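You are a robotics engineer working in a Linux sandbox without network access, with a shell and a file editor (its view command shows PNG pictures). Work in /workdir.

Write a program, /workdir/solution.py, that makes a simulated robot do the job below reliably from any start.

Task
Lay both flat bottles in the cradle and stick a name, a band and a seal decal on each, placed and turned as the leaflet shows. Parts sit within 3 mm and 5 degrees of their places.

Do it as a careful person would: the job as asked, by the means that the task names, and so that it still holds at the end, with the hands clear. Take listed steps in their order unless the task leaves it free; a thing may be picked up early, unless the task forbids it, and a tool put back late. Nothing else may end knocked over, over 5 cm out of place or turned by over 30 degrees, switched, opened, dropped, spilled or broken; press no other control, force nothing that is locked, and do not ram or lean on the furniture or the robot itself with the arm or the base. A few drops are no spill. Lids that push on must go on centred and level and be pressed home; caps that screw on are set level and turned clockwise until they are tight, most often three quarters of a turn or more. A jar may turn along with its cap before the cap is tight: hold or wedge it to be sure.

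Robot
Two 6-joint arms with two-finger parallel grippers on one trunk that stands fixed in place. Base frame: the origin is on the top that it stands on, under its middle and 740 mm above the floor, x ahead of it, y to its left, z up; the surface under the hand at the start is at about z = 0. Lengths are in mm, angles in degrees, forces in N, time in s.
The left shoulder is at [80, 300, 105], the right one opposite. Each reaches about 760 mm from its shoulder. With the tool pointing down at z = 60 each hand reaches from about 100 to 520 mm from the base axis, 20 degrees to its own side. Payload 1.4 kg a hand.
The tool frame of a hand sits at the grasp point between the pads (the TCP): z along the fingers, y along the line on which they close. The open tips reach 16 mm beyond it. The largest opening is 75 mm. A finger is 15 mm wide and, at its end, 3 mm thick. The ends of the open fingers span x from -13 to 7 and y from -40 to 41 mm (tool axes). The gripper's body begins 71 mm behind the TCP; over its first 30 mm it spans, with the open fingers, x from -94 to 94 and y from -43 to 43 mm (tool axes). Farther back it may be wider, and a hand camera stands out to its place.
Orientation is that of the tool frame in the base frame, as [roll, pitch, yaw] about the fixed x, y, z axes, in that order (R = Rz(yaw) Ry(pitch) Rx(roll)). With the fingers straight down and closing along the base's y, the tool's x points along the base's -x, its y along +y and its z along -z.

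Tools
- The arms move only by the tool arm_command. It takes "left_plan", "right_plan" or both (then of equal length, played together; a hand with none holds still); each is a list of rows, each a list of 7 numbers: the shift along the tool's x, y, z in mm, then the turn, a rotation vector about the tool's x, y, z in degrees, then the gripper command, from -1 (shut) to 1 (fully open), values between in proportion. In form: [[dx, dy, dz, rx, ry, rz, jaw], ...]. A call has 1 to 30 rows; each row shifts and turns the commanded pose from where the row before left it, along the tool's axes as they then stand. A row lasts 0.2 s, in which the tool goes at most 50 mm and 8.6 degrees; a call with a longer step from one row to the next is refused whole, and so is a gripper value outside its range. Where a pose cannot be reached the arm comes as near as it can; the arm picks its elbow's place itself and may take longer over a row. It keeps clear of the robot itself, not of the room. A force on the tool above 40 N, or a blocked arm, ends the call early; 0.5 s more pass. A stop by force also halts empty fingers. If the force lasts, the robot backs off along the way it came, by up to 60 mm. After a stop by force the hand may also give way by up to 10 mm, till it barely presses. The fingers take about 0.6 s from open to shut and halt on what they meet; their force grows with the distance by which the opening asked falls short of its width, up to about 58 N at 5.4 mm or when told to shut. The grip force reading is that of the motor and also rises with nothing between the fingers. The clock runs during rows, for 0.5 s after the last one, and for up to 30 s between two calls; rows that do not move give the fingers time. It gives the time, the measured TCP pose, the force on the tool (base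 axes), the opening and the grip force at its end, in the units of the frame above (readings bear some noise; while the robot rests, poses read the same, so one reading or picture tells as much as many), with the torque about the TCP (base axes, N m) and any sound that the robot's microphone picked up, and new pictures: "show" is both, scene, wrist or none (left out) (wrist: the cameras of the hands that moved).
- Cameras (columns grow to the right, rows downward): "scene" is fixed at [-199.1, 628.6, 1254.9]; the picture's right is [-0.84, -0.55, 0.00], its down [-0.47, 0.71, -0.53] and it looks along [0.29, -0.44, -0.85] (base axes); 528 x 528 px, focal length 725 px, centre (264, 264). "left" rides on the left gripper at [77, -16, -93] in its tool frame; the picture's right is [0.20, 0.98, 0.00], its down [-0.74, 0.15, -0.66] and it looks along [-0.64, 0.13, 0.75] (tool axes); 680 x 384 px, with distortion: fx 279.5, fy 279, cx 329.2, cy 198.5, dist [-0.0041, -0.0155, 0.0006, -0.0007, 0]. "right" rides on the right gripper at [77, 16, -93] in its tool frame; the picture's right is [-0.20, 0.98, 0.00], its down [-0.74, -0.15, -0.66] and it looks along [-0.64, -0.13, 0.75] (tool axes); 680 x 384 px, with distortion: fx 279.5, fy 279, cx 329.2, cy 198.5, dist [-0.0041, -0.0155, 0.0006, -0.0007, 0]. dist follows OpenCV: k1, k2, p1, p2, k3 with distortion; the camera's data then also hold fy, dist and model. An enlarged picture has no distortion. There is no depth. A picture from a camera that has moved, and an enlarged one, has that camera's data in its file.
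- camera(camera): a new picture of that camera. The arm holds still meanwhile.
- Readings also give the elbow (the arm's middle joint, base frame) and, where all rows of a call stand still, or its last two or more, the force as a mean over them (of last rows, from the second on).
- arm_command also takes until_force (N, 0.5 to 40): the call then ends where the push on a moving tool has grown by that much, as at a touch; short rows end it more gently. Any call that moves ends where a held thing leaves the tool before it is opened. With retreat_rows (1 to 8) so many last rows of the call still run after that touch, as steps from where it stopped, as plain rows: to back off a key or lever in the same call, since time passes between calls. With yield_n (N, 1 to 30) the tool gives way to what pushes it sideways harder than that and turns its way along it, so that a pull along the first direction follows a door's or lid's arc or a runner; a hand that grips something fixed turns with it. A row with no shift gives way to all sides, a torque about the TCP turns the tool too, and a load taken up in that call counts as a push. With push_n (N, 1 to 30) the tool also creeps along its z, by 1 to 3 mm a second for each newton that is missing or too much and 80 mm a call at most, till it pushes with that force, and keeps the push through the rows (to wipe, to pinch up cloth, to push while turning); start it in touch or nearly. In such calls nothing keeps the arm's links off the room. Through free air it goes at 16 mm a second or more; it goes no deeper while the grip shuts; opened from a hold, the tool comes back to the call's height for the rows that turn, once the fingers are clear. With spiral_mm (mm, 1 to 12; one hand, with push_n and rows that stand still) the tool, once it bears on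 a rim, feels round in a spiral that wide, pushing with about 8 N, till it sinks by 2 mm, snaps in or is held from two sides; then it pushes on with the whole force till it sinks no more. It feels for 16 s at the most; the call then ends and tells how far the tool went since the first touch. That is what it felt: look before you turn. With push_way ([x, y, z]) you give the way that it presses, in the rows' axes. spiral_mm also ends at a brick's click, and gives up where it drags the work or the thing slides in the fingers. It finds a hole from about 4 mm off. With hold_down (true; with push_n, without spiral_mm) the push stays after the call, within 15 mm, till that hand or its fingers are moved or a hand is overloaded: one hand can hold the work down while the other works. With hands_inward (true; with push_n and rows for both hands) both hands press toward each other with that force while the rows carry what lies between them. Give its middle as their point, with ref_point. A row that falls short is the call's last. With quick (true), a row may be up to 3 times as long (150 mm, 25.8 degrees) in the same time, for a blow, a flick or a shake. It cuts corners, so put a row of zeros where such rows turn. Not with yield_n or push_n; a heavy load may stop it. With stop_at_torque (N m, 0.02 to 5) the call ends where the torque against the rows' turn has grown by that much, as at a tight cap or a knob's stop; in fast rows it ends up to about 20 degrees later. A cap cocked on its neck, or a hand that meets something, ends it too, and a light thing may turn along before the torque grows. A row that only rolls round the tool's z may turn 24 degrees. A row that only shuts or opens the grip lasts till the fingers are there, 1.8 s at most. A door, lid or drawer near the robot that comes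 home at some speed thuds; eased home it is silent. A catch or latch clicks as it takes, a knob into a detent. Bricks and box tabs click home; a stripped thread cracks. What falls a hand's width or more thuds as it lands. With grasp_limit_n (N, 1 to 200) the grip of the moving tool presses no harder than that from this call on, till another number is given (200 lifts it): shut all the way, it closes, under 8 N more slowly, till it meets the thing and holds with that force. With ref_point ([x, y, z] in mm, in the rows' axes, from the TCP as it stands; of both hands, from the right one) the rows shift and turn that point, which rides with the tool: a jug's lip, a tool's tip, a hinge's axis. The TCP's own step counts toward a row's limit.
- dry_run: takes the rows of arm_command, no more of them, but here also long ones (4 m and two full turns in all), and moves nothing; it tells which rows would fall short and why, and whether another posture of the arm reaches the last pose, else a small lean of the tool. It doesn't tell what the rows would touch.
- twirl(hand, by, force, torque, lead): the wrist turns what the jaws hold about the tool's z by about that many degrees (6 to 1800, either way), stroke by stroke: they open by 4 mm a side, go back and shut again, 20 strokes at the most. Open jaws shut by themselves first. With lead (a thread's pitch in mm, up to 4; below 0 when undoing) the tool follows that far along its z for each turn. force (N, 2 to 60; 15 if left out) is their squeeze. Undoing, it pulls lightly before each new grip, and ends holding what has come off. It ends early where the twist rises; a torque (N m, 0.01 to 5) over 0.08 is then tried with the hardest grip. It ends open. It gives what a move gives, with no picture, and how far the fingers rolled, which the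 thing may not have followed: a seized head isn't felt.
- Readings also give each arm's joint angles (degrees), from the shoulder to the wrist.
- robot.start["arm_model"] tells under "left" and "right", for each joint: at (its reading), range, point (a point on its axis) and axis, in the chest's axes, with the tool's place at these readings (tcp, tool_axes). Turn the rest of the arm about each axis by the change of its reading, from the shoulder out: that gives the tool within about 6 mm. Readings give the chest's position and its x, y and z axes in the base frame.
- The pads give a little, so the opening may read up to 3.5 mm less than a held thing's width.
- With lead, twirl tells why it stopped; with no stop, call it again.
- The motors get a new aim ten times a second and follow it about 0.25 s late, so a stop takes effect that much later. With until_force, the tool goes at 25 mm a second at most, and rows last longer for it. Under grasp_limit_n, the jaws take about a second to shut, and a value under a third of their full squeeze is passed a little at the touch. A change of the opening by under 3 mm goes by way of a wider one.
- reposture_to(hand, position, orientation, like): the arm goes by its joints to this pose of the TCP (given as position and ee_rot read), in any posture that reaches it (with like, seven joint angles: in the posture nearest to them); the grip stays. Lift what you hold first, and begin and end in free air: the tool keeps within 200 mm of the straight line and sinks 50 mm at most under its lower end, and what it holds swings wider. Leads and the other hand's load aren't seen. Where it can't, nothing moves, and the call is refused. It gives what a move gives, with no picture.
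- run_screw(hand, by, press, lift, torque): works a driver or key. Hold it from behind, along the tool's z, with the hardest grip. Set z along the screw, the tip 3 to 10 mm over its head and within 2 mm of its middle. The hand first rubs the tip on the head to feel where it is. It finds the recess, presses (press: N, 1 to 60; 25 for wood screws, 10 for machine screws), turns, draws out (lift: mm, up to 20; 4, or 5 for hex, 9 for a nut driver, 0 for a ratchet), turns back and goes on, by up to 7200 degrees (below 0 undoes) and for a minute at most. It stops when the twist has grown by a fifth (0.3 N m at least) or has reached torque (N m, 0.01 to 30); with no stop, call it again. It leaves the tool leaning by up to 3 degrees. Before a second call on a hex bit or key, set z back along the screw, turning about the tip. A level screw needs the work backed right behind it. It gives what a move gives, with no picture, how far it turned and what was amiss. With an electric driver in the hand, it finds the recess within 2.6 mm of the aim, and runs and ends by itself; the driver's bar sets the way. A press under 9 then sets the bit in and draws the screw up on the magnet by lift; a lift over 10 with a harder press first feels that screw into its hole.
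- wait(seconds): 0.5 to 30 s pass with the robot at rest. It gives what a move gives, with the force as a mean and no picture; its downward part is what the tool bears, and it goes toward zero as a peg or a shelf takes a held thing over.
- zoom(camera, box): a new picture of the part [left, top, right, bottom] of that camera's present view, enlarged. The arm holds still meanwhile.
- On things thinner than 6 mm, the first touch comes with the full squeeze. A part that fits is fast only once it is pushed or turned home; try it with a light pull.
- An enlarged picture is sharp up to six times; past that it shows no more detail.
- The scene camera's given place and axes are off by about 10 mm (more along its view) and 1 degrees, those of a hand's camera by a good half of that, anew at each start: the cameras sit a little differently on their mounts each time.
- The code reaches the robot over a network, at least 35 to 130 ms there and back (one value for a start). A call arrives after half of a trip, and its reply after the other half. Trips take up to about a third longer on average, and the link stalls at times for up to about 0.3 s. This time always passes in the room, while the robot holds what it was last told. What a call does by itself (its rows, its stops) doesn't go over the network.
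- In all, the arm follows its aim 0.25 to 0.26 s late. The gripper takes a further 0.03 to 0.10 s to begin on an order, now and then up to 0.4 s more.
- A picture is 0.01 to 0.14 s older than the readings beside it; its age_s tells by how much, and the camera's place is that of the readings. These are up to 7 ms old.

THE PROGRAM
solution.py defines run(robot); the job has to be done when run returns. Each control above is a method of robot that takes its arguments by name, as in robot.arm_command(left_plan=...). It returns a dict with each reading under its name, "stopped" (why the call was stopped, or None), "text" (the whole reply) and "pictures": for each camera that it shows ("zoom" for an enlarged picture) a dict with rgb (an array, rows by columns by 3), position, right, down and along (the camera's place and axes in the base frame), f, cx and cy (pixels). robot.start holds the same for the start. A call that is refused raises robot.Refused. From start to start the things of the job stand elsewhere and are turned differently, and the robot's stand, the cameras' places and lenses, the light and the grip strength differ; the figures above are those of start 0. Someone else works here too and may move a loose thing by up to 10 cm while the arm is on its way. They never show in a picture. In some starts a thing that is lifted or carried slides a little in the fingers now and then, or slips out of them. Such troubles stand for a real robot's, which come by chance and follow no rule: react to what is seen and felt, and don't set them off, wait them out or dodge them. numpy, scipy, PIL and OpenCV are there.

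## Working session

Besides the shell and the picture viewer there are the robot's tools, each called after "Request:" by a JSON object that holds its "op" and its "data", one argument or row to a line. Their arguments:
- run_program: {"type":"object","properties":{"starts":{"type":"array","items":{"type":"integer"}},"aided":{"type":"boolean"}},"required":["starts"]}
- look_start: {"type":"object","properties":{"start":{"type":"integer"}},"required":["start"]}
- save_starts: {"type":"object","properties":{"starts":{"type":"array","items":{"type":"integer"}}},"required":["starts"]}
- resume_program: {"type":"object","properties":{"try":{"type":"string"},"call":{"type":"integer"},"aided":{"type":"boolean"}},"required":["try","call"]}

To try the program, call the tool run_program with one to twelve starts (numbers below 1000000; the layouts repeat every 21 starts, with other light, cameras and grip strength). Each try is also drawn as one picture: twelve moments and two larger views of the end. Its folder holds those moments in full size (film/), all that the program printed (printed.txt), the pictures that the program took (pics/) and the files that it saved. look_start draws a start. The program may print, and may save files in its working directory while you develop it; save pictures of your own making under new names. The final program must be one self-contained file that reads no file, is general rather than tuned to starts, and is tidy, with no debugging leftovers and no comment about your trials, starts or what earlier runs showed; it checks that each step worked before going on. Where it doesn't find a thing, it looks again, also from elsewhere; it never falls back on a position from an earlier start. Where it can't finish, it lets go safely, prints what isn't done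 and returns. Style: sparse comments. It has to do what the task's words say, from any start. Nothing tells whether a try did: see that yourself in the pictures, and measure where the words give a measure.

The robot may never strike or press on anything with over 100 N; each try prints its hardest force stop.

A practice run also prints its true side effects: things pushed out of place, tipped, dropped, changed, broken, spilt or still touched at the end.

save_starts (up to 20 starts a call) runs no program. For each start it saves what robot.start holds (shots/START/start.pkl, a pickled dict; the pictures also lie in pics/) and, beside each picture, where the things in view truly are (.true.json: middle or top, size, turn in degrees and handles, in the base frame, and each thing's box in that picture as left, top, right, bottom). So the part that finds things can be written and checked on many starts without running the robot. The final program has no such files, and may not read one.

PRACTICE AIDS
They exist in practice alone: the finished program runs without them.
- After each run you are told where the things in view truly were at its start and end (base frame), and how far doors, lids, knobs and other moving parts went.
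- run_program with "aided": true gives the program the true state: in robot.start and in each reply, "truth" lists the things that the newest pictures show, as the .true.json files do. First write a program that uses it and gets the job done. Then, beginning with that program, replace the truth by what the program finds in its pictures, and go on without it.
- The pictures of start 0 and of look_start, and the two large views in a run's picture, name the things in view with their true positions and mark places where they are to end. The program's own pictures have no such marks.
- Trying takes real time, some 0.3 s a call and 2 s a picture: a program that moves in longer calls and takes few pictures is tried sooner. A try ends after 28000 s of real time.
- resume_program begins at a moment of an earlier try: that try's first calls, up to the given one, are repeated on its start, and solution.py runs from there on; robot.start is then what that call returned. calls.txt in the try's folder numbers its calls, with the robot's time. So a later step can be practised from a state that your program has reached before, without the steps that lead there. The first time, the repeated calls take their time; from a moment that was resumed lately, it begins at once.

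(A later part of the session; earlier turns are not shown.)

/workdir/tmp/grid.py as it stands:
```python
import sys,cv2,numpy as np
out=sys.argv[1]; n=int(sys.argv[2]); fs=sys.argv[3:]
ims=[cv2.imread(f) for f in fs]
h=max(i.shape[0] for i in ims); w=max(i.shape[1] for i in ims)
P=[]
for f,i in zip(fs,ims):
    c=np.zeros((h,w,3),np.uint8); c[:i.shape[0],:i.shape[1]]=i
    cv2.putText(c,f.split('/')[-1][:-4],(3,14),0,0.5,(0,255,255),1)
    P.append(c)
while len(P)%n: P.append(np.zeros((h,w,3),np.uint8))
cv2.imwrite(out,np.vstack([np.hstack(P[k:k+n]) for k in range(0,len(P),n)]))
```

View /workdir/tmp/a.png

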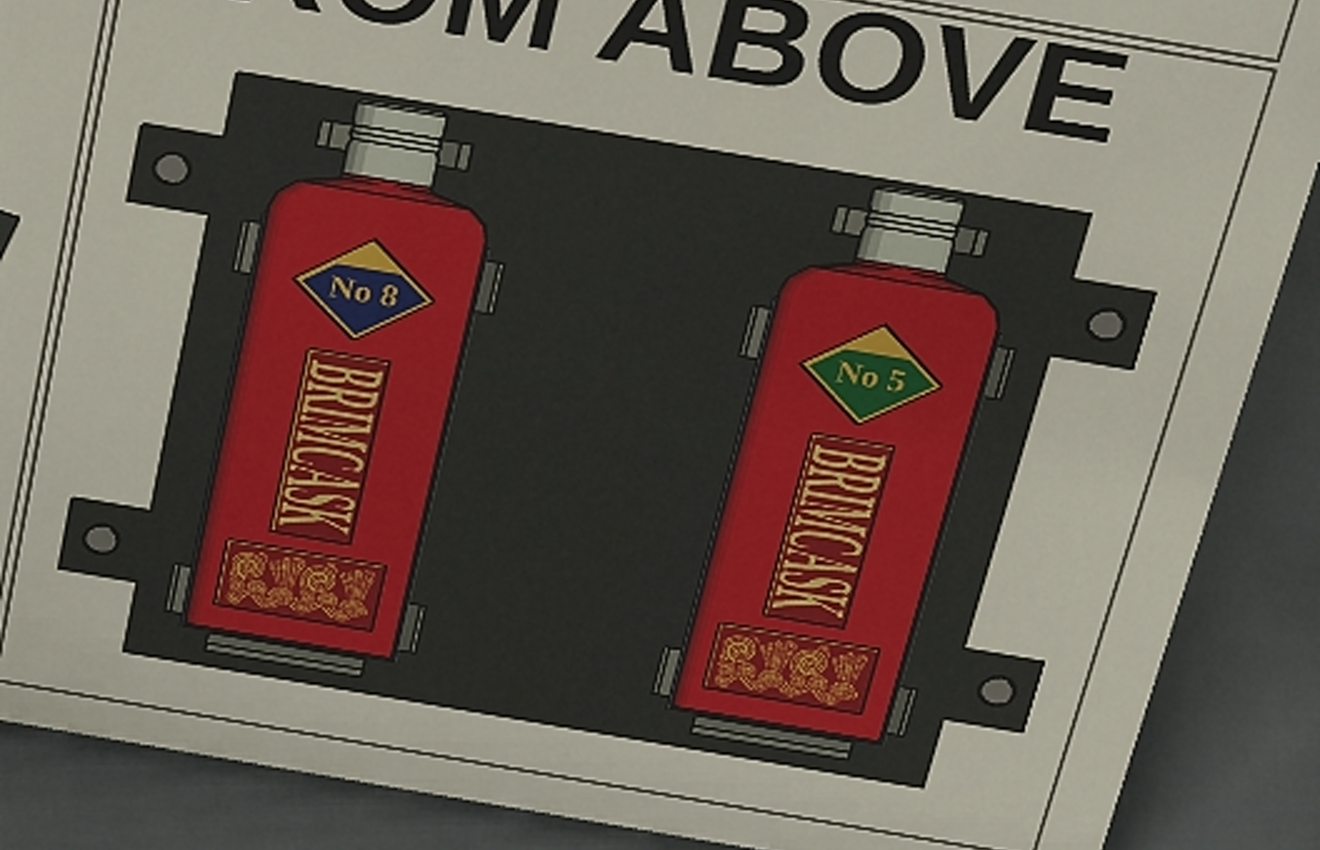

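```bash
cd /workdir; cat > tmp/geo2.py <<'E'
import json,cv2,numpy as np
np.set_printoptions(precision=1,suppress=True,linewidth=150)
im=cv2.imread('tmp/a.png')
src=np.float32([(171.5,168),(1106.5,324.5),(996,691),(101,539)])
dst=np.float32([(-124,-60),(124,-60),(124,60),(-124,60)])
H=cv2.getPerspectiveTransform(src,dst)
def T(p): return cv2.perspectiveTransform(np.float32([p]),H)[0]
for n,p in dict(sealL=[(376,238),(435,301),(355,341),(293,278)],sealR=[(886,324),(943,386),(859,425),(801,363)],nameL=[(306,348),(391,361),(353,544),(269,531)],nameR=[(811,433),(895,447),(846,628),(763,615)],bandL=[(226,538),(387,563),(375,631),(214,607)],bandR=[(719,623),(880,648),(865,714),(705,690)],footL=[(187,623),(392,659)],footR=[(675,708),(881,742)],cap=[(358,100),(445,115)],capR=[(876,186),(962,200)],plate=[(236,72),(1092,213),(925,788),(123,651)]).items():
    P=T(p); print(n,P.round(1).astype(float).round(1).tolist(),P.mean(0))
S=np.array([[5,0,700],[0,5,520],[0,0,1.]])
cv2.imwrite('tmp/b.png',cv2.warpPerspective(im,S@H,(1400,1040),flags=cv2.INTER_CUBIC))
E
python3 tmp/geo2.py
```

```text
sealL [[-67.5, -49.2], [-48.7, -33.1], [-67.2, -16.7], [-86.8, -32.8]] [-67.6 -33. ]
sealR [[68.3, -49.1], [87.2, -33.2], [68.5, -16.9], [49.4, -32.9]] [ 68.4 -33. ]
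nameL [[-79.7, -11.9], [-56.7, -12.3], [-56.1, 47.7], [-79.3, 48.1]] [-67.9  17.9]
nameR [[56.8, -11.9], [79.4, -12.0], [79.9, 47.8], [57.1, 48.2]] [68.3 18. ]
bandL [[-90.4, 52.8], [-45.9, 52.0], [-45.0, 74.9], [-89.8, 76.0]] [-67.8  63.9]
bandR [[46.1, 53.2], [90.3, 52.4], [91.3, 74.8], [47.1, 75.9]] [68.7 64.1]
footL [[-96.3, 82.9], [-38.8, 83.2]] [-67.5  83. ]
footR [[40.4, 83.5], [97.7, 83.1]] [69.  83.3]
cap [[-79.6, -89.4], [-56.7, -89.3]] [-68.2 -89.4]
capR [[56.3, -89.5], [78.8, -89.6]] [ 67.5 -89.6]
plate [[-112.2, -91.7], [112.1, -92.2], [112.9, 95.9], [-112.2, 95.9]] [0.2 2. ]
```

View /workdir/tmp/b.png

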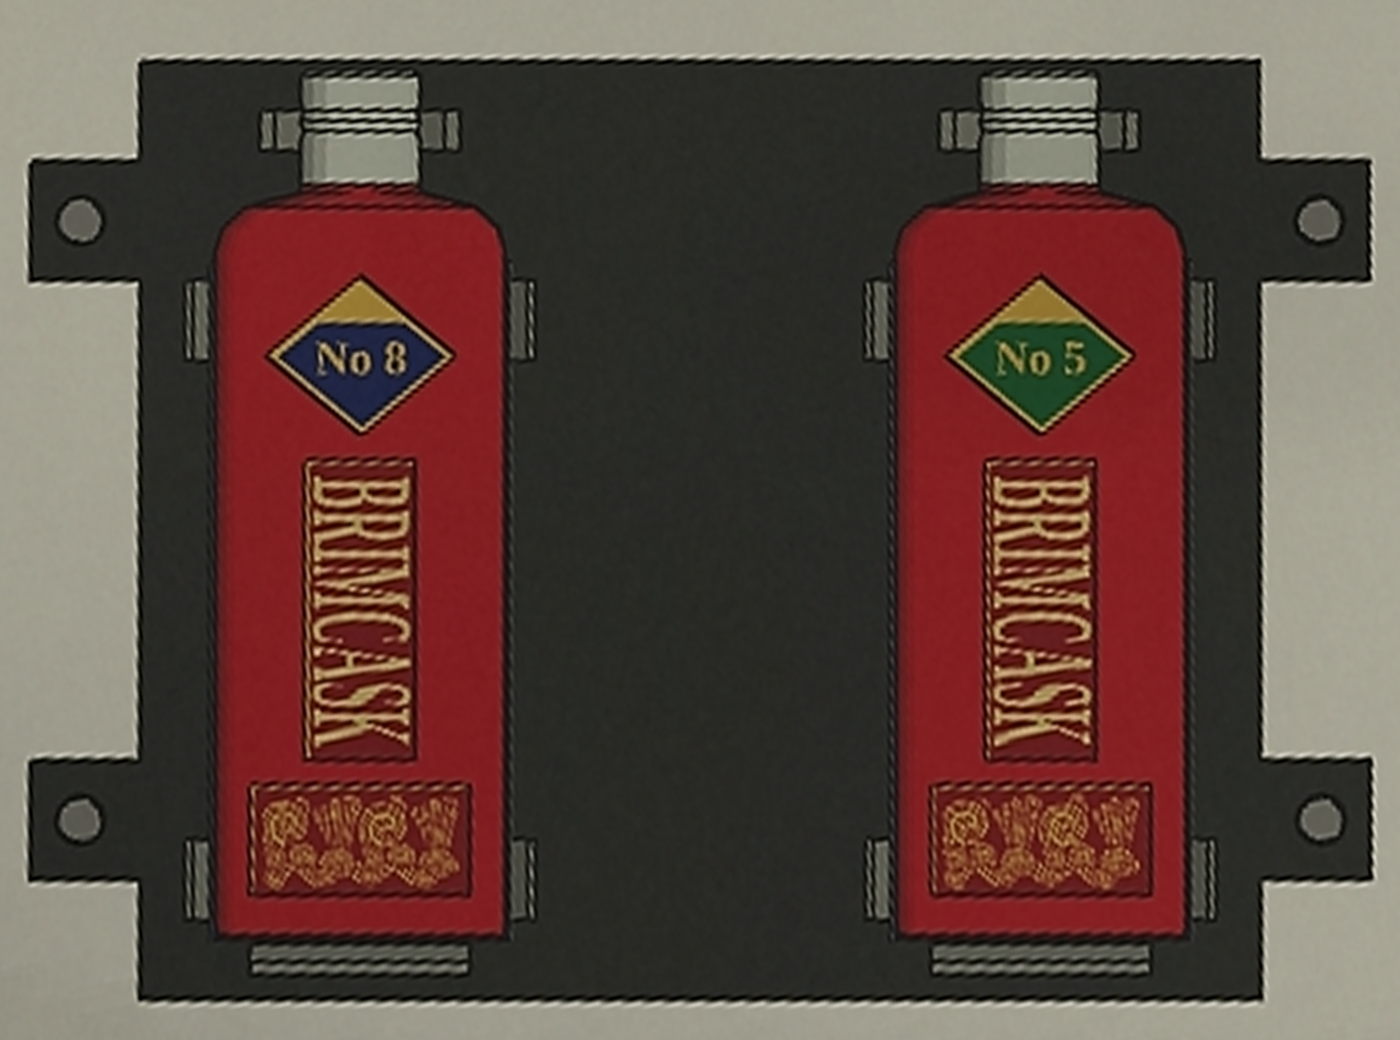

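```bash
cd /workdir; mkdir -p dev; cat > dev/kin.py <<'E'
import math
import time

import cv2
import numpy as np
from scipy.optimize import least_squares
from scipy.spatial.transform import Rotation

SIDE = {"left": 1, "right": -1}
OTHER = {"left": "right", "right": "left"}
LIMITS = np.array([[-148, 148], [-88, 118], [2, 175], [-88, 88], [2, 178], [-118, 118]], float)
WRIST_TO_TCP = np.array([44.0, 0.0, 166.3])


def rot(axis, deg):
    c, s = math.cos(math.radians(deg)), math.sin(math.radians(deg))
    if axis == "x":
        return np.array([[1, 0, 0], [0, c, -s], [0, s, c]])
    if axis == "y":
        return np.array([[c, 0, s], [0, 1, 0], [-s, 0, c]])
    return np.array([[c, -s, 0], [s, c, 0], [0, 0, 1]])


def pose(R=None, p=(0, 0, 0)):
    T = np.eye(4)
    if R is not None:
        T[:3, :3] = R
    T[:3, 3] = p
    return T


def flat_pose(x, y, yaw, z=0.0):
    return pose(rot("z", yaw), (x, y, z))


def inv(T):
    return pose(T[:3, :3].T, -T[:3, :3].T @ T[:3, 3])


def apply(T, pts):
    return np.asarray(pts, float) @ T[:3, :3].T + T[:3, 3]


def twist(v):
    """Pose from a shift (mm) and a rotation vector (degrees)."""
    return pose(cv2.Rodrigues(np.radians(np.asarray(v[3:6], float)))[0], v[:3])


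def untwist(T):
    return np.r_[T[:3, 3], np.degrees(Rotation.from_matrix(T[:3, :3]).as_rotvec())]


def yaw_of(T):
    return math.degrees(math.atan2(T[1, 0], T[0, 0]))


def wrap(deg):
    return (deg + 180.0) % 360.0 - 180.0


def link_frames(hand, q):
    """Frames after each joint, and the tool frame."""
    s = SIDE[hand]
    T1 = pose(rot("z", -s * q[0]), (60, 300 * s, 105))
    T2 = T1 @ pose(rot("y", q[1]), (20, 0, 0))
    T3 = T2 @ pose(rot("y", q[2]), (0, 0, 264))
    T4 = T3 @ pose(rot("y", q[3]), (-60, 0, 245))
    T5 = T4 @ pose(rot("x", s * (90 - q[4])), (0, 0, 74))
    T6 = T5 @ pose(rot("z", -s * q[5]))
    return [T1, T2, T3, T4, T5, T6, T6 @ pose(None, WRIST_TO_TCP)]


def forward(hand, q):
    return link_frames(hand, q)[-1]


def inverse(hand, T):
    """Joint angles with the elbow up, or None where the wrist is out of reach."""
    s = SIDE[hand]
    w = T[:3, 3] - T[:3, :3] @ WRIST_TO_TCP - (60, 300 * s, 105)
    az = math.degrees(math.atan2(w[1], w[0]))
    M = rot("z", -az) @ T[:3, :3]
    side = math.degrees(math.asin(np.clip(-M[1, 2], -1, 1)))
    pitch = math.degrees(math.atan2(M[0, 2], M[2, 2]))
    pitch = (pitch + 30) % 360 - 30
    roll = math.degrees(math.atan2(M[1, 0], M[1, 1]))
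    r = math.hypot(w[0], w[1]) - 20 - 74 * math.sin(math.radians(pitch))
    z = w[2] - 74 * math.cos(math.radians(pitch))
    a, b, d = 264.0, math.hypot(60, 245), math.hypot(r, z)
    if not abs(a - b) + 1 < d < a + b - 1:
        return None
    q2 = math.degrees(math.atan2(r, z) - math.acos((a * a + d * d - b * b) / (2 * a * d)))
    q3 = math.degrees(math.acos((d * d - a * a - b * b) / (2 * a * b)) + math.atan2(60, 245))
    return np.array([-s * az, q2, q3, pitch - q2 - q3, 90 - s * side, -s * roll])


def joint_room(q):
    return -99.0 if q is None else float(min((q - LIMITS[:, 0]).min(), (LIMITS[:, 1] - q).min()))
E
cat > tmp/t1.py <<'E'
import sys; sys.path.insert(0,'dev')
from kin import *
import pickle
np.set_printoptions(precision=1,suppress=True,linewidth=150)
ims=[]
for s in [0,3,10,8,13,16]:
    d=pickle.load(open(f'shots/{s}/start.pkl','rb'))
    p=d['pictures']['scene']; im=cv2.resize(p['rgb'],None,fx=1,fy=1)[:,:,::-1].copy()
    def pr(P):
        v=np.array(P,float)-p['position']; z=v@p['along']; return (int(p['cx']+p['f']*(v@p['right'])/z),int(p['cy']+p['f']*(v@p['down'])/z))
    for z in range(0,900,100): cv2.circle(im,pr((0,0,z)),2,(0,255,255),-1)
    for a in range(0,360,20): cv2.circle(im,pr((48*np.cos(a/57.3),48*np.sin(a/57.3),0)),1,(0,255,0),-1)
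    for h in SIDE:
        q=np.delete(d[h+'_joint angles'],2); T=forward(h,q)
        print(T[:3,3]-d[h+'_position'], inverse(h,T)-q, Rotation.from_matrix(T[:3,:3]).as_euler('xyz',degrees=True),d[h+'_ee_rot'])
        for F in link_frames(h,q): cv2.circle(im,pr(F[:3,3]),2,(0,0,255),-1)
    ims.append(im)
cv2.imwrite('tmp/a.png',np.vstack([np.hstack(ims[:3]),np.hstack(ims[3:])]))
rng=np.random.default_rng(0)
for i in range(5):
    q=rng.uniform([-100,-30,60,-60,20,-100],[100,50,150,60,160,100]); 
    for h in SIDE: print(inverse(h,forward(h,q))-q)
E
python3 tmp/t1.py
```

```text
[ 0.1  0.4 -0.1] [-0. -0.  0.  0.  0. -0.] [-179.5   -0.2 -179.8] [-179.5, -0.2, -179.8]
[-0.3  0.1 -0. ] [-0. -0.  0. -0.  0.  0.] [ 179.7   -1.5 -179.8] [179.7, -1.4, -179.8]
[ 0.  -0.1 -0.1] [-0. -0.  0.  0.  0. -0.] [-179.3   -0.6 -179.9] [-179.3, -0.6, -179.9]
[-0.1  0.   0.4] [ 0.  0.  0. -0.  0.  0.] [179.5  -1.1 179.8] [179.5, -1.1, 179.8]
[ 0.1  0.3 -0.1] [-0. -0.  0. -0.  0. -0.] [-179.3   -0.2 -179.9] [-179.3, -0.2, -179.9]
[-0.1  0.5  0.1] [-0. -0.  0. -0.  0. -0.] [ 179.2   -1.7 -178.8] [179.2, -1.7, -178.9]
[-0.1 -0.1 -0.2] [-0.  0. -0.  0.  0. -0.] [-179.4   -0.3  180. ] [-179.4, -0.2, -180.0]
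[-0.2  0.1 -0.1] [ 0.  0.  0. -0.  0.  0.] [179.4  -1.5 179.8] [179.4, -1.5, 179.8]
[ 0.2  0.1 -0. ] [ 0. -0.  0. -0.  0.  0.] [-179.5   -0.  -179.9] [-179.5, -0.1, -179.9]
[ 0.   0.1 -0. ] [-0.  0. -0.  0.  0. -0.] [179.4  -1.3 179.9] [179.4, -1.2, 179.8]
[ 0.  -0.1  0.3] [-0. -0.  0. -0.  0. -0.] [-179.5   -1.3 -179.9] [-179.5, -1.3, -179.8]
[-0.  -0.   0.1] [-0. -0. -0.  0.  0. -0.] [179.4  -1.3 180. ] [179.5, -1.3, 180.0]
[ 0.  0.  0. -0.  0. -0.]
[ 0.  0.  0. -0.  0. -0.]
[ 0.  0.  0. -0.  0.  0.]
[ 0.  0.  0. -0.  0.  0.]
[ 0.  0.  0. -0.  0.  0.]
[ 0.  0.  0. -0.  0.  0.]
[-0.  0.  0. -0.  0.  0.]
[-0.  0.  0. -0.  0.  0.]
[ 0.  0.  0. -0.  0.  0.]
[ 0.  0.  0. -0.  0.  0.]
```

View /workdir/tmp/a.png

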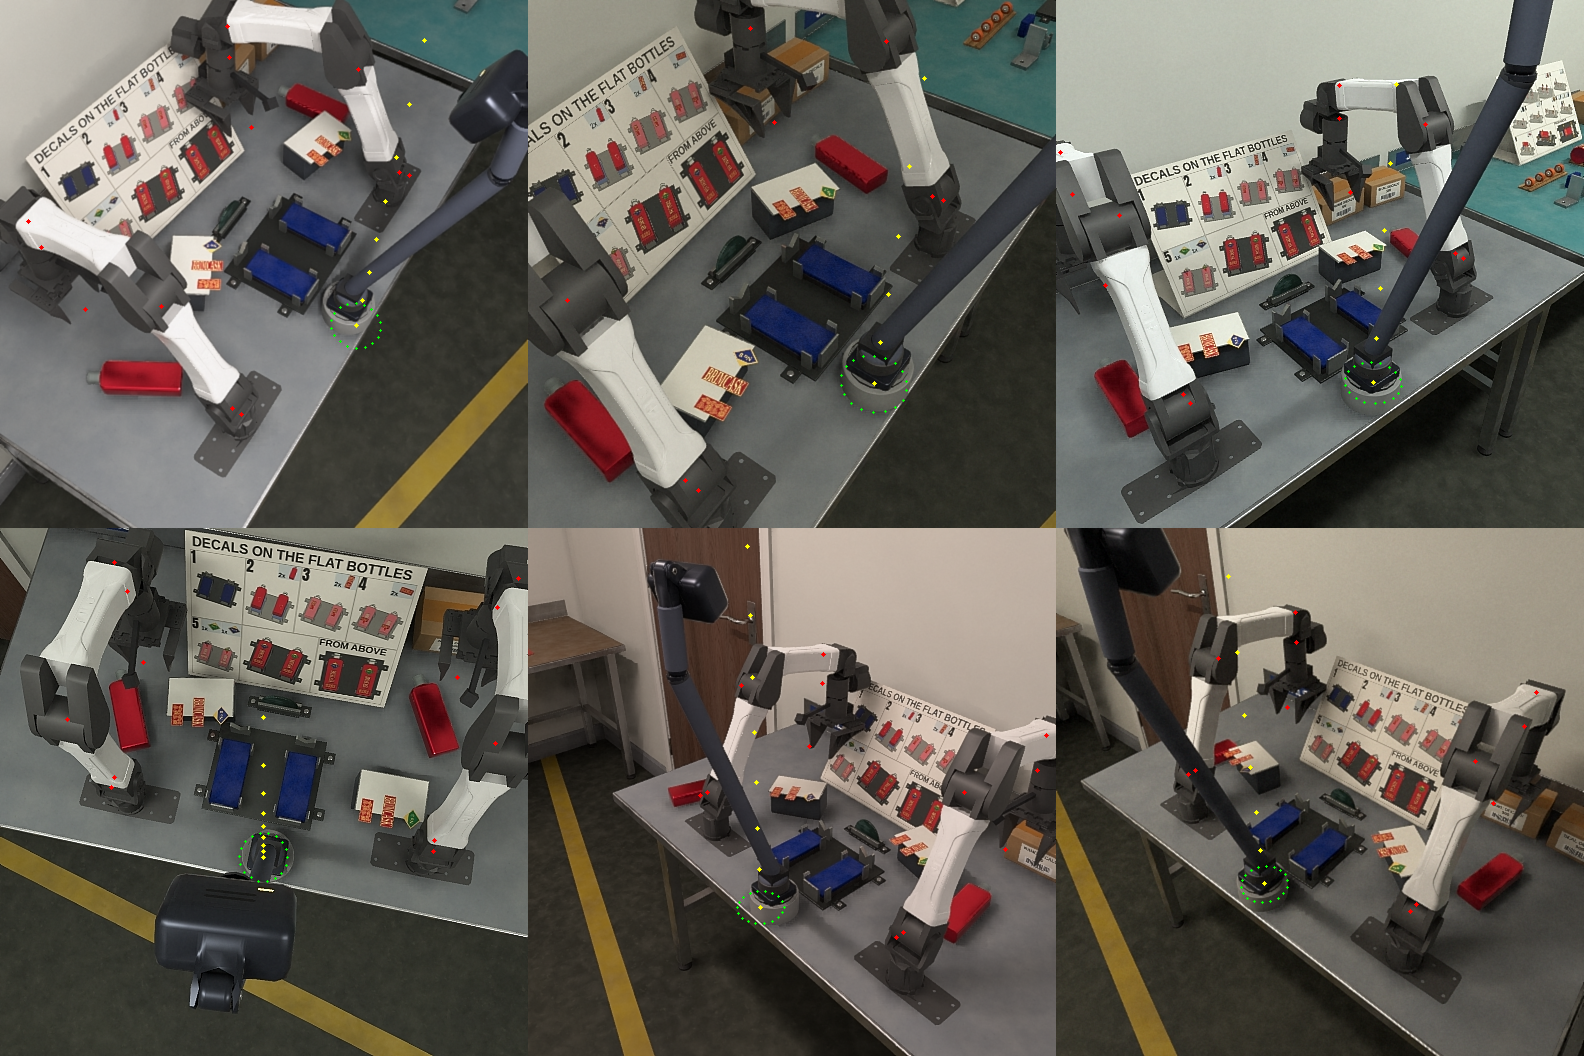

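```bash
cd /workdir; cat > dev/layouts.py <<'E'
import json
def layout(s):
    T={}
    for c in ['scene','left','right']:
        for t in json.load(open(f'/workdir/shots/{s}/pics/000_{c}.true.json'))['things']:
            T[(t['name'],tuple(t['centre']))]=t
    L={'y0':{2:-60}.get(s)}
    for (n,c),t in T.items():
        if n=='decal squeegee': L['y0']=c[1]
    for (n,c),t in T.items():
        h='left' if c[1]>L['y0'] else 'right'
        if n=='decal feeder': L['feeder',h]=(c[0],c[1],t['yaw']+90)
        if n=='flat red bottle': L['bottle',h]=(c[0],c[1],t['yaw']+90)
        if n=='leaflet': L['leaflet']=(c[0],c[1],t['yaw']+90)
        for k in ('name','band','seal'):
            if n.endswith(k+' decal'): L[k,h]=c[:2]
    return L
E
cat > tmp/t2.py <<'E'
import sys; sys.path.insert(0,'dev')
from kin import *
from layouts import layout
np.set_printoptions(precision=1,suppress=True,linewidth=150)
rel={k:[] for k in ('name','band','seal')}
for s in range(20):
    L=layout(s)
    for h in SIDE:
        for k in rel:
            if (k,h) in L: rel[k].append(apply(inv(flat_pose(*L['feeder',h])),(*L[k,h],75)))
for k in rel: print(k,np.mean(rel[k],0),np.std(rel[k],0))
def tool(head,alpha,delta,flip):
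    R=np.array([[0,0,1],[1,0,0],[0,1,0.]])  # x=+Y, y=up, z=+X
    R=rot('z',head)@rot('y',alpha)@R@rot('y',delta)
    return R@rot('z',180) if flip else R
def ok(h,tip,head,a,d,f):
    R=tool(head,a,d,f); q=inverse(h,pose(R,tip-R@[0,0,14])); return joint_room(q)>4
A=range(0,91,10)
for h in SIDE:
  for k,fy,px,hd,half in (('name',4,147,0,30),('band',45,101,-90,22),('seal',-41,198,-90,19)):
    print(h,k)
    for f in (0,1):
      for d in (-40,-20,0,20,40):
        pick=[sum(ok(h,apply(flat_pose(*layout(s)['feeder',h]),(-50,fy,78)),layout(s)['feeder',h][2],a,d,f) for s in range(20)) for a in A]
        place=[sum(ok(h,apply(flat_pose(px,y0+68*SIDE[h],hd),(-half+8,0,62)),hd,a,d,f) for y0 in (-60,-10,40)) for a in A]
        print('  flip',f,'d',d,' pick',' '.join(f'{x:2d}' for x in pick),' place',' '.join(map(str,place)))
E
sed -i 's/^def layout/import functools\n@functools.cache\ndef layout/' dev/layouts.py; python3 tmp/t2.py
```

```text
name [-32.5   3.1  75. ] [0.4 0.4 0. ]
band [-38.5  44.   75. ] [0.4 0.4 0. ]
seal [-38.5 -42.   75. ] [0.4 0.4 0. ]
left name
  flip 0 d -40  pick  2  6  5  7 13 14 17 17 17 17  place 0 3 3 3 3 3 3 3 3 3
  flip 0 d -20  pick  5 11 10 15 16 17 18 18 19 19  place 0 3 3 3 3 3 3 3 3 3
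  flip 0 d 0  pick  2  8 10 14 16 19 20 20 20 20  place 0 0 2 3 3 3 3 3 3 3
  flip 0 d 20  pick  2  6 10 12 14 15 16 17 18 18  place 0 0 0 0 1 1 2 2 2 2
  flip 0 d 40  pick  1  3  4  6  7  7  8  6  6  5  place 0 0 0 0 0 0 0 0 0 0
  flip 1 d -40  pick  2  5  6  8  9 13 14 14 15 15  place 1 0 0 0 0 0 0 0 0 0
  flip 1 d -20  pick  2  4  4  5  7  9 10 11 12 11  place 1 1 0 0 0 0 0 0 0 0
  flip 1 d 0  pick  5  4  1  2  3  5  6  6  6  6  place 0 0 0 0 0 0 0 0 0 0
  flip 1 d 20  pick  3  3  0  0  2  2  2  3  4  4  place 0 0 0 0 0 0 0 0 0 0
  flip 1 d 40  pick  1  0  0  0  0  0  0  0  2  2  place 0 0 0 0 0 0 0 0 0 0
left band
  flip 0 d -40  pick  4  4  3  4  6 10 10 13 13 14  place 2 1 0 0 0 0 0 0 0 0
  flip 0 d -20  pick  4  9  7 10 12 16 16 17 17 18  place 1 1 0 1 1 1 1 2 2 3
  flip 0 d 0  pick  3  9 10 13 15 17 19 19 20 20  place 0 0 0 0 2 3 3 3 3 3
  flip 0 d 20  pick  0  4  9 12 12 14 17 18 19 19  place 0 0 0 1 3 3 3 3 3 3
  flip 0 d 40  pick  2  3  5  8  9 11 11 11  8  6  place 0 1 2 3 3 3 3 3 3 3
  flip 1 d -40  pick  3  5  5  9 11 12 14 14 14 12  place 0 3 3 3 3 3 3 3 3 3
  flip 1 d -20  pick  5  6  5  6  8 11 11 13 14 14  place 0 3 3 3 3 3 3 3 3 3
  flip 1 d 0  pick  6  5  2  3  5  6  7  8  9 11  place 0 0 0 3 3 3 3 3 3 3
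  flip 1 d 20  pick  6  5  1  3  3  3  4  4  5  6  place 0 0 0 0 2 3 3 3 3 3
  flip 1 d 40  pick  2  0  0  0  1  2  2  2  2  2  place 0 0 0 1 1 2 2 2 3 3
left seal
  flip 0 d -40  pick  3  4  6 10 15 17 17 17 18 18  place 0 0 0 0 0 0 0 0 0 0
  flip 0 d -20  pick  1  8 13 16 18 19 19 20 20 20  place 0 0 0 0 0 0 0 0 0 0
  flip 0 d 0  pick  0  8 11 16 19 19 20 20 20 20  place 0 0 0 1 1 1 1 1 1 2
  flip 0 d 20  pick  1  3  8 12 13 15 16 16 17 16  place 0 0 0 0 2 3 3 3 3 3
  flip 0 d 40  pick  0  2  3  3  6  6  6  6  4  3  place 0 0 0 1 2 3 3 3 3 3
  flip 1 d -40  pick  2  4  5  5  6 11 11 11 12 12  place 0 0 2 2 3 3 3 3 0 0
  flip 1 d -20  pick  4  4  2  2  3  6  6  6  6  8  place 0 3 3 3 3 3 3 3 3 3
  flip 1 d 0  pick  4  2  0  1  3  3  4  4  4  5  place 0 3 3 3 3 3 3 3 3 3
  flip 1 d 20  pick  0  0  0  0  0  1  2  2  2  2  place 0 0 0 3 3 3 3 3 3 3
  flip 1 d 40  pick  2  2  0  0  0  0  0  0  0  0  place 0 0 0 0 2 3 3 3 3 3
right name
  flip 0 d -40  pick  2  2  1  1  0  0  1  1  2  2  place 0 0 0 0 0 0 0 0 0 0
  flip 0 d -20  pick  7  4  1  1  2  2  2  4  4  4  place 0 0 0 0 0 0 0 0 0 0
  flip 0 d 0  pick  4  4  3  2  5  5  8  9 12 13  place 0 0 1 0 0 0 0 0 0 0
  flip 0 d 20  pick  4  5  4  5 11 12 12 14 14 14  place 1 1 1 0 0 0 0 0 0 0
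  flip 0 d 40  pick  5  8  8  8 12 13 15 15 16 16  place 0 0 0 0 0 0 0 0 0 0
  flip 1 d -40  pick  1  3  5  9 12 13 13 13 11  6  place 0 0 0 0 0 0 0 0 0 0
  flip 1 d -20  pick  2 10 13 16 16 18 19 20 20 19  place 0 0 0 0 1 2 2 2 2 2
  flip 1 d 0  pick  4 12 13 15 18 19 19 19 19 19  place 0 0 3 3 3 3 3 3 3 3
  flip 1 d 20  pick  1  7  7 12 14 17 18 18 18 18  place 0 3 3 3 3 3 3 3 3 3
  flip 1 d 40  pick  3  5  3  5 10 13 14 15 15 15  place 1 3 3 3 3 3 3 3 3 3
right band
  flip 0 d -40  pick  1  1  0  0  0  0  0  1  1  1  place 0 0 0 0 0 0 0 0 0 0
  flip 0 d -20  pick  3  2  0  0  1  1  2  2  2  2  place 0 0 0 0 0 0 0 0 3 3
  flip 0 d 0  pick  3  3  1  2  3  4  4  4  6  7  place 0 0 0 0 0 0 0 2 3 3
  flip 0 d 20  pick  3  2  2  3  9 11 12 13 13 13  place 0 0 0 0 0 0 0 3 3 3
  flip 0 d 40  pick  5  4  4  4  8 14 14 14 14 13  place 0 0 0 0 0 0 0 3 3 3
  flip 1 d -40  pick  1  2  4  5  7  8  7  6  5  3  place 0 0 0 0 0 0 0 0 2 3
  flip 1 d -20  pick  1  7 11 14 16 19 19 19 18 17  place 0 0 0 0 0 0 0 1 3 3
  flip 1 d 0  pick  1 13 15 17 19 19 19 20 20 20  place 0 0 0 0 0 0 0 2 3 3
  flip 1 d 20  pick  4  8 11 17 18 18 18 19 19 19  place 0 0 0 0 0 0 0 2 3 3
  flip 1 d 40  pick  1  2  3  5 12 15 18 18 18 18  place 0 0 0 0 0 0 0 1 3 3
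right seal
  flip 0 d -40  pick  6  2  0  1  1  2  2  2  2  3  place 0 0 0 0 0 0 0 0 0 0
  flip 0 d -20  pick  6  4  2  2  3  4  4  6  6  8  place 0 0 0 0 0 0 0 0 0 0
  flip 0 d 0  pick  5  5  3  4  8 12 13 13 14 14  place 0 0 0 0 0 0 0 2 3 2
  flip 0 d 20  pick  5  5  7 10 12 14 15 16 16 16  place 0 0 0 0 0 0 2 3 3 3
  flip 0 d 40  pick  6  9 12 12 14 15 16 16 16 15  place 0 0 0 0 0 1 3 3 3 3
  flip 1 d -40  pick  1  4 10 12 13 14 14 14 14 12  place 0 0 0 0 0 0 0 0 0 0
  flip 1 d -20  pick  4 10 12 14 14 17 18 19 19 20  place 0 0 0 0 0 0 0 0 2 3
  flip 1 d 0  pick  3  9  8 12 14 16 17 18 19 19  place 0 0 0 0 0 0 0 2 3 3
  flip 1 d 20  pick  4  4  4  8 12 13 14 15 17 16  place 0 0 0 0 0 0 1 3 3 3
  flip 1 d 40  pick  6  1  1  3  5  8  9 10 11 12  place 0 0 0 0 0 1 2 3 3 3
```

```bash
cd /workdir; cat > tmp/exp.py <<'E'
def run(robot):
    sc=robot.start['pictures']['scene']
    def zoom_at(P,half):
        v=np.array(P,float)-sc['position']; z=v@sc['along']; u=sc['cx']+sc['f']*(v@sc['right'])/z; w=sc['cy']+sc['f']*(v@sc['down'])/z
        h=half*sc['f']/z
        robot.zoom(camera='scene',box=[int(u-h),int(w-h),int(u+h),int(w+h)])
    def go(h,T,jaw):
        r=robot.reposture_to(hand=h,position=T[:3,3].tolist(),orientation=Rotation.from_matrix(T[:3,:3]).as_euler('xyz',degrees=True).tolist())
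        r=robot.arm_command(**{h+'_plan':[[0,0,0,0,0,0,jaw]]})
        print(h,r[h+'_joint angles'],r[h+'_finger_gap'])
    D=rot('y',180)
    go('left',pose(D,(330,400,150)),1)
    for yaw,jaw in ((0,1),(50,1),(50,-0.8),(-40,-0.8),(-40,1),(100,-0.8)):
        go('right',pose(rot('z',yaw)@D,(250,-130,150)),jaw)
        zoom_at((260,-130,250),150)
E
cat dev/kin.py tmp/exp.py > solution.py
```

```text
(no output)
```

Request:
{"op": "run_program", "data": {
  "starts": [18],
  "aided": true
}}

```text
start 18: the program ran to its end; ended at 15 s after 20 calls; force stops 0; side effects: none; picture: runs/005_start18/film.png
truly, at the start (base frame, mm): flat red bottle middle [279.0, 387.0, 17.0], turned -47.0 degrees; band decal middle [234.0, 226.0, 75.0], turned 11.0 degrees; name decal middle [248.0, 187.0, 75.0], turned -79.0 degrees; blue seal decal middle [251.0, 141.0, 75.0], turned 11.0 degrees; flat red bottle middle [243.0, -385.0, 17.0], turned -72.0 degrees; band decal middle [208.0, -181.0, 75.0], turned 22.0 degrees; name decal middle [229.0, -217.0, 75.0], turned -68.0 degrees; green seal decal middle [240.0, -261.0, 75.0], turned 22.0 degrees; leaflet middle [496.0, 167.0, 133.0], turned -95.0 degrees; decal feeder middle [281.0, 190.0, 38.0], turned -79.0 degrees; decal feeder middle [260.0, -208.0, 38.0], turned -68.0 degrees; name decal carton middle [560.0, -290.0, 35.0], turned -87.0 degrees; seal decal carton middle [550.0, -465.0, 35.0], turned -95.0 degrees; decal squeegee middle [315.0, 40.0, 30.0], turned -90.0 degrees
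truly, at the end (base frame, mm): flat red bottle middle [279.0, 387.0, 17.0], turned -47.0 degrees; band decal middle [234.0, 226.0, 75.0], turned 11.0 degrees; name decal middle [248.0, 187.0, 75.0], turned -79.0 degrees; blue seal decal middle [251.0, 141.0, 75.0], turned 11.0 degrees; flat red bottle middle [243.0, -385.0, 17.0], turned -72.0 degrees; band decal middle [208.0, -181.0, 75.0], turned 22.0 degrees; name decal middle [229.0, -217.0, 75.0], turned -68.0 degrees; green seal decal middle [240.0, -261.0, 75.0], turned 22.0 degrees; decal feeder middle [260.0, -208.0, 38.0], turned -68.0 degrees; decal squeegee middle [315.0, 40.0, 30.0], turned -90.0 degrees; decal feeder middle [281.0, 190.0, 38.0], turned -79.0 degrees; leaflet middle [496.0, 167.0, 133.0], turned -95.0 degrees; name decal carton middle [560.0, -290.0, 35.0], turned -87.0 degrees
left [-17.7, 13.8, 0.0, 84.6, 81.8, 89.8, -17.3] 75.0
right [35.7, 4.7, 0.0, 94.3, 80.8, 89.2, 35.4] 75.0
right [42.7, 5.4, 0.0, 93.2, 81.0, 89.6, -6.5] 75.0
right [42.7, 5.5, 0.0, 93.2, 81.1, 89.6, -6.8] 6.5
right [32.7, -0.5, 0.0, 99.8, 81.0, 89.8, 72.0] 6.5
right [32.6, -1.0, 0.0, 100.1, 81.1, 89.8, 72.1] 75.0
right [49.2, 1.6, 0.0, 97.4, 81.1, 89.8, -50.5] 7.8
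```

```bash
cd /workdir; python3 tmp/grid.py tmp/a.png 3 runs/005_start18/pics/*zoom.png
```

```text
(no output)
```

View /workdir/tmp/a.png

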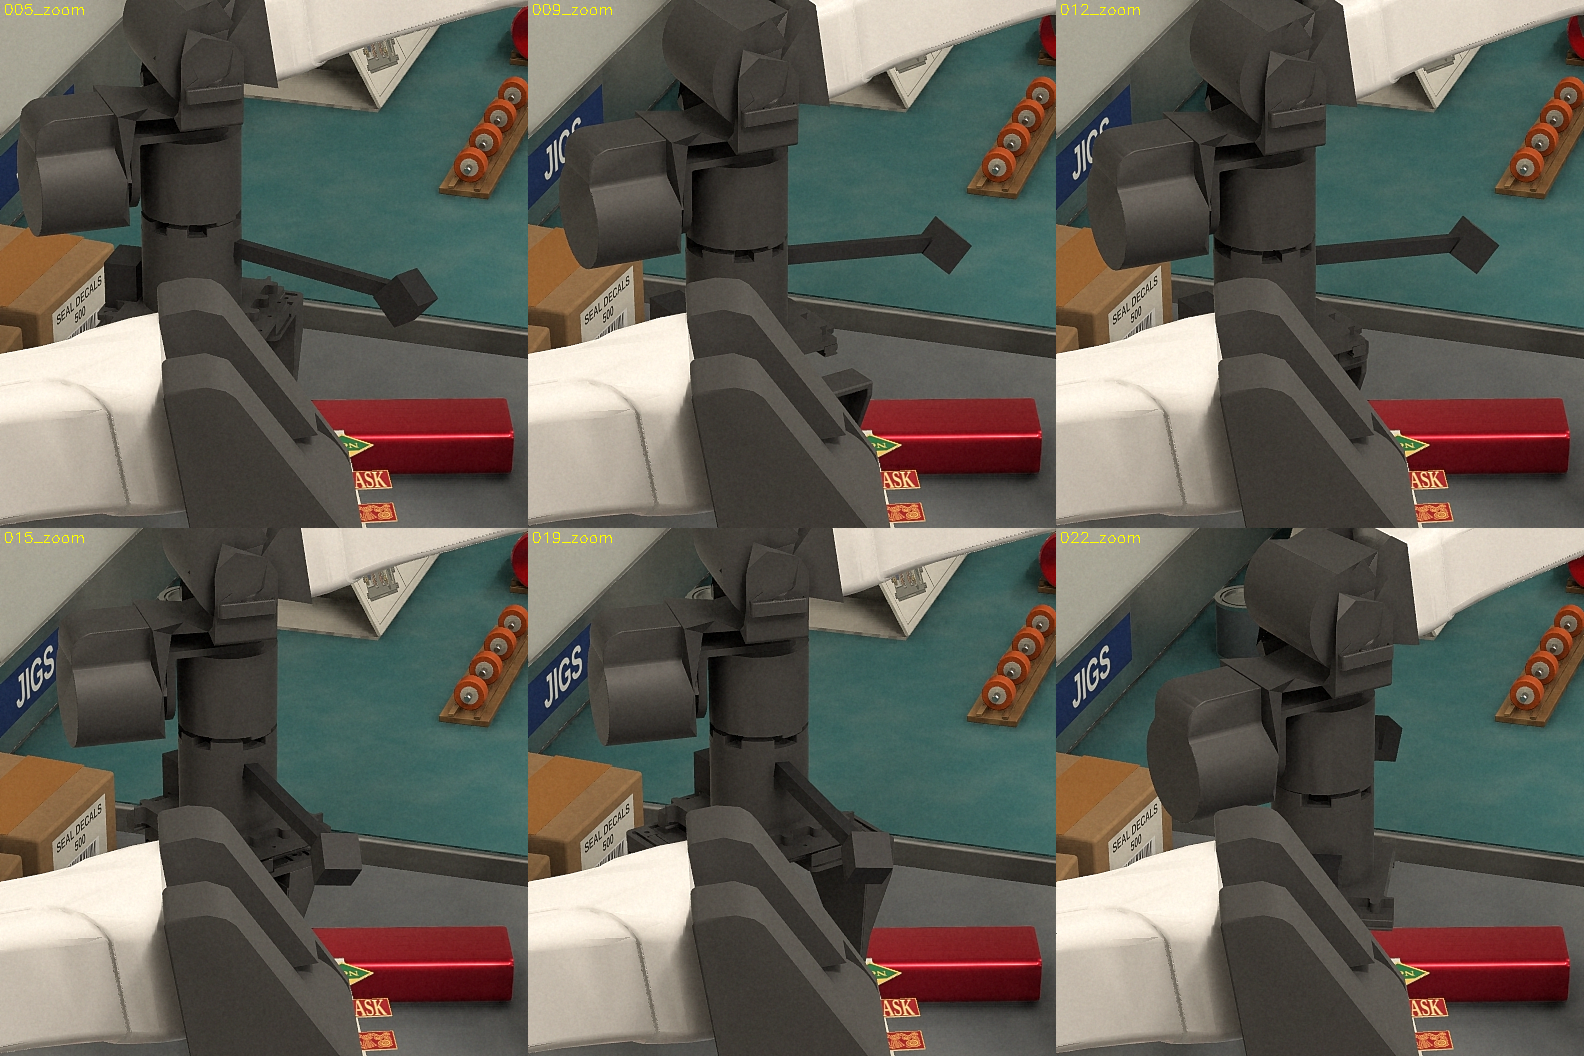

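```bash
cd /workdir; cat > tmp/exp.py <<'E'
def run(robot):
    def go(h,T,jaw):
        print(inverse(h,T))
        r=robot.reposture_to(hand=h,position=T[:3,3].tolist(),orientation=Rotation.from_matrix(T[:3,:3]).as_euler('xyz',degrees=True).tolist())
        r=robot.arm_command(**{h+'_plan':[[0,0,0,0,0,0,jaw]]})
        print(h,r[h+'_joint angles'],r[h+'_finger_gap'])
    D=rot('y',180)
    go('left',pose(rot('z',-80)@rot('y',138),(200,70,150)),1)
    for yaw,jaw in ((0,1),(0,-0.8),(90,1),(90,-0.8),(-80,-0.8),(-80,1)):
        go('right',pose(rot('z',yaw)@D,(220 if yaw==0 else 250,-110,140)),jaw)
        robot.zoom(camera='left',box=[130,0,530,230])
E
cat dev/kin.py tmp/exp.py > solution.py
```

```text
(no output)
```

Request:
{"op": "run_program", "data": {
  "starts": [11],
  "aided": true
}}

```text
start 11: the program ran to its end; ended at 16 s after 20 calls; force stops 0; side effects: none; picture: runs/006_start11/film.png
truly, at the start (base frame, mm): flat red bottle middle [135.0, 467.0, 17.0], turned -93.0 degrees; band decal middle [240.0, 317.0, 75.0], turned 17.0 degrees; name decal middle [257.0, 280.0, 75.0], turned -73.0 degrees; blue seal decal middle [265.0, 235.0, 75.0], turned 17.0 degrees; flat red bottle middle [297.0, -353.0, 17.0], turned -57.0 degrees; band decal middle [163.0, -134.0, 75.0], turned -9.0 degrees; name decal middle [163.0, -175.0, 75.0], turned -99.0 degrees; green seal decal middle [149.0, -219.0, 75.0], turned -9.0 degrees; decal feeder middle [289.0, 286.0, 38.0], turned -73.0 degrees; name decal carton middle [560.0, -290.0, 35.0], turned -87.0 degrees; decal feeder middle [194.0, -183.0, 38.0], turned -99.0 degrees; seal decal carton middle [550.0, -465.0, 35.0], turned -95.0 degrees; decal squeegee middle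 [315.0, 40.0, 30.0], turned -90.0 degrees; leaflet middle [488.0, 77.0, 133.0], turned -86.0 degrees
truly, at the end (base frame, mm): flat red bottle middle [135.0, 467.0, 17.0], turned -93.0 degrees; band decal middle [240.0, 317.0, 75.0], turned 17.0 degrees; name decal middle [257.0, 280.0, 75.0], turned -73.0 degrees; blue seal decal middle [265.0, 235.0, 75.0], turned 17.0 degrees; flat red bottle middle [297.0, -353.0, 17.0], turned -57.0 degrees; band decal middle [163.0, -134.0, 75.0], turned -9.0 degrees; name decal middle [163.0, -175.0, 75.0], turned -99.0 degrees; green seal decal middle [149.0, -219.0, 75.0], turned -9.0 degrees; decal feeder middle [194.0, -183.0, 38.0], turned -99.0 degrees; decal squeegee middle [315.0, 40.0, 30.0], turned -90.0 degrees; decal feeder middle [289.0, 286.0, 38.0], turned -73.0 degrees; leaflet middle [488.0, 77.0, 133.0], turned -86.0 degrees; name decal carton middle [560.0, -290.0, 35.0], turned -87.0 degrees
[ 50.37763976 -26.76214307 125.84356642  42.86746837  70.68638529
 -22.90642618]
left [50.4, -26.3, 0.0, 125.4, 43.4, 71.3, -22.4] 74.9
[42.96496554  1.47446668 99.69881206 78.82672126 90.         42.96496554]
right [42.9, 2.3, 0.0, 99.2, 79.2, 89.5, 42.6] 74.9
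[42.96496554  1.47446668 99.69881206 78.82672126 90.         42.96496554]
right [42.9, 2.1, 0.0, 99.3, 79.2, 89.5, 42.9] 8.0
[ 50.92458198   6.41931496  94.39742724  79.1832578   90.
 -39.07541802]
right [50.8, 6.0, 0.0, 94.9, 79.2, 89.9, -39.0] 74.5
[ 50.92458198   6.41931496  94.39742724  79.1832578   90.
 -39.07541802]
right [50.7, 6.0, 0.0, 94.9, 79.2, 89.8, -39.0] 8.0
[ 36.57900328  -5.61052903 106.51608612  79.0944429   90.
 116.57900328]
right [36.7, -5.0, 0.0, 106.3, 79.3, 89.9, 116.2] 8.0
[ 36.57900328  -5.61052903 106.51608612  79.0944429   90.
 116.57900328]
right [36.7, -5.0, 0.0, 106.3, 79.2, 89.9, 116.3] 74.9
```

```bash
cd /workdir; python3 tmp/grid.py tmp/a.png 2 runs/006_start11/pics/*zoom.png
```

```text
(no output)
```

View /workdir/tmp/a.png

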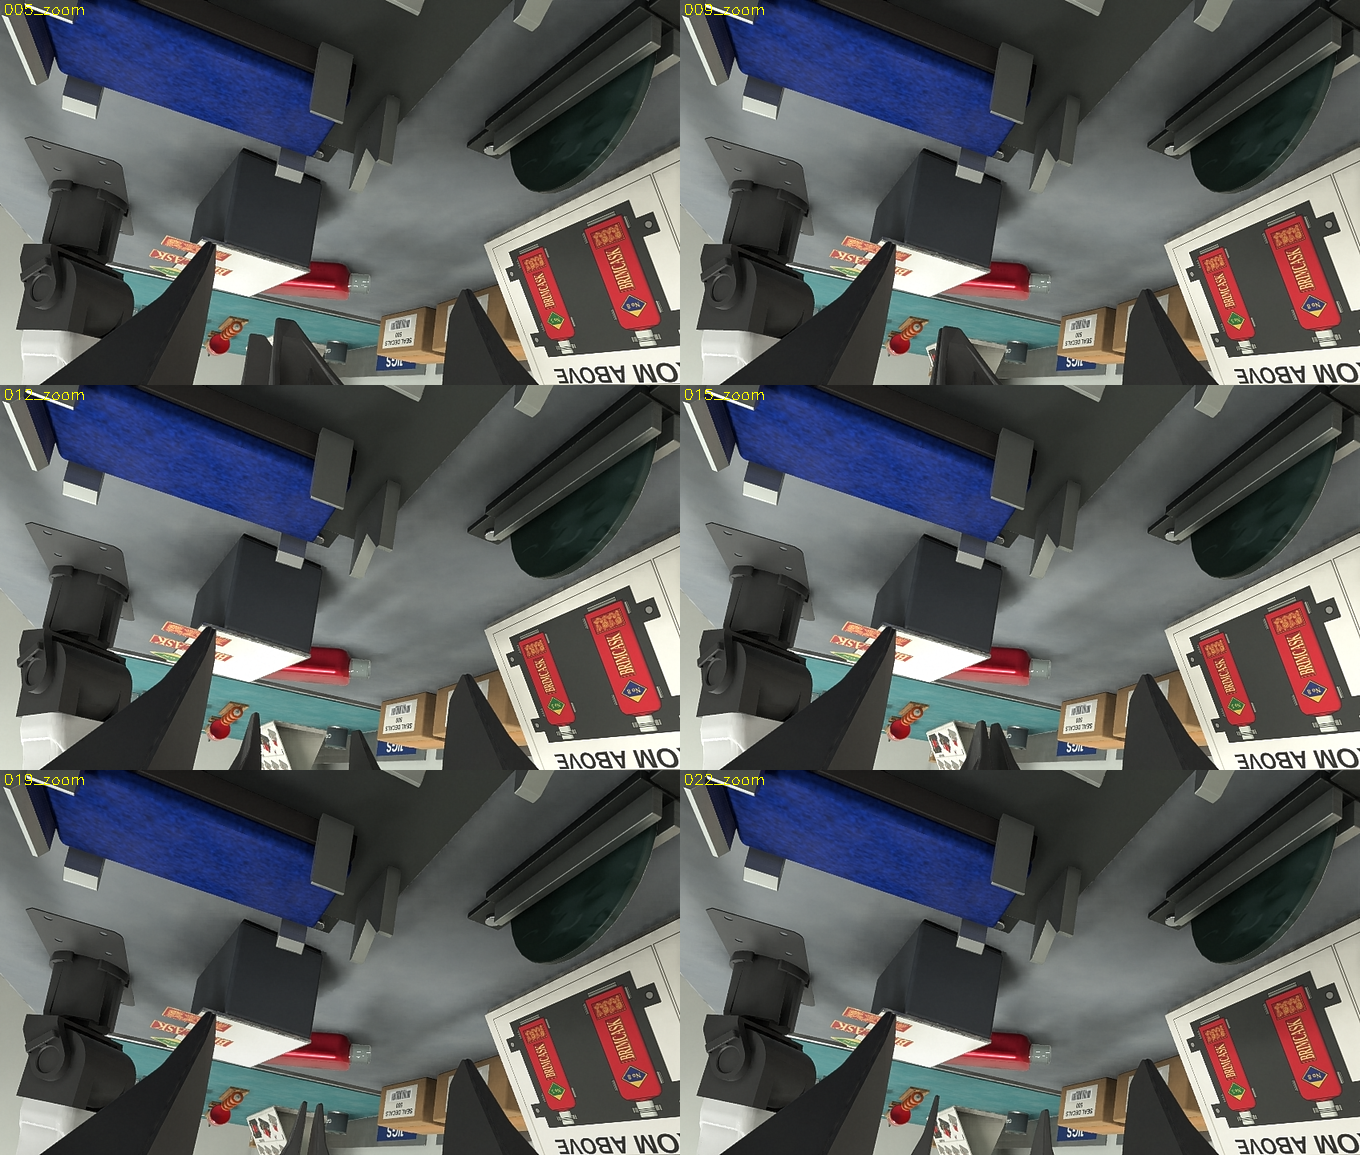

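```bash
cd /workdir; sed -i "s/rot('z',-80)@rot('y',138),(200,70,150)/rot('z',-75)@rot('y',108),(215,40,215)/; s/box=\[130,0,530,230\]/box=[150,10,510,215]/" tmp/exp.py; cat dev/kin.py tmp/exp.py > solution.py
```

```text
(no output)
```

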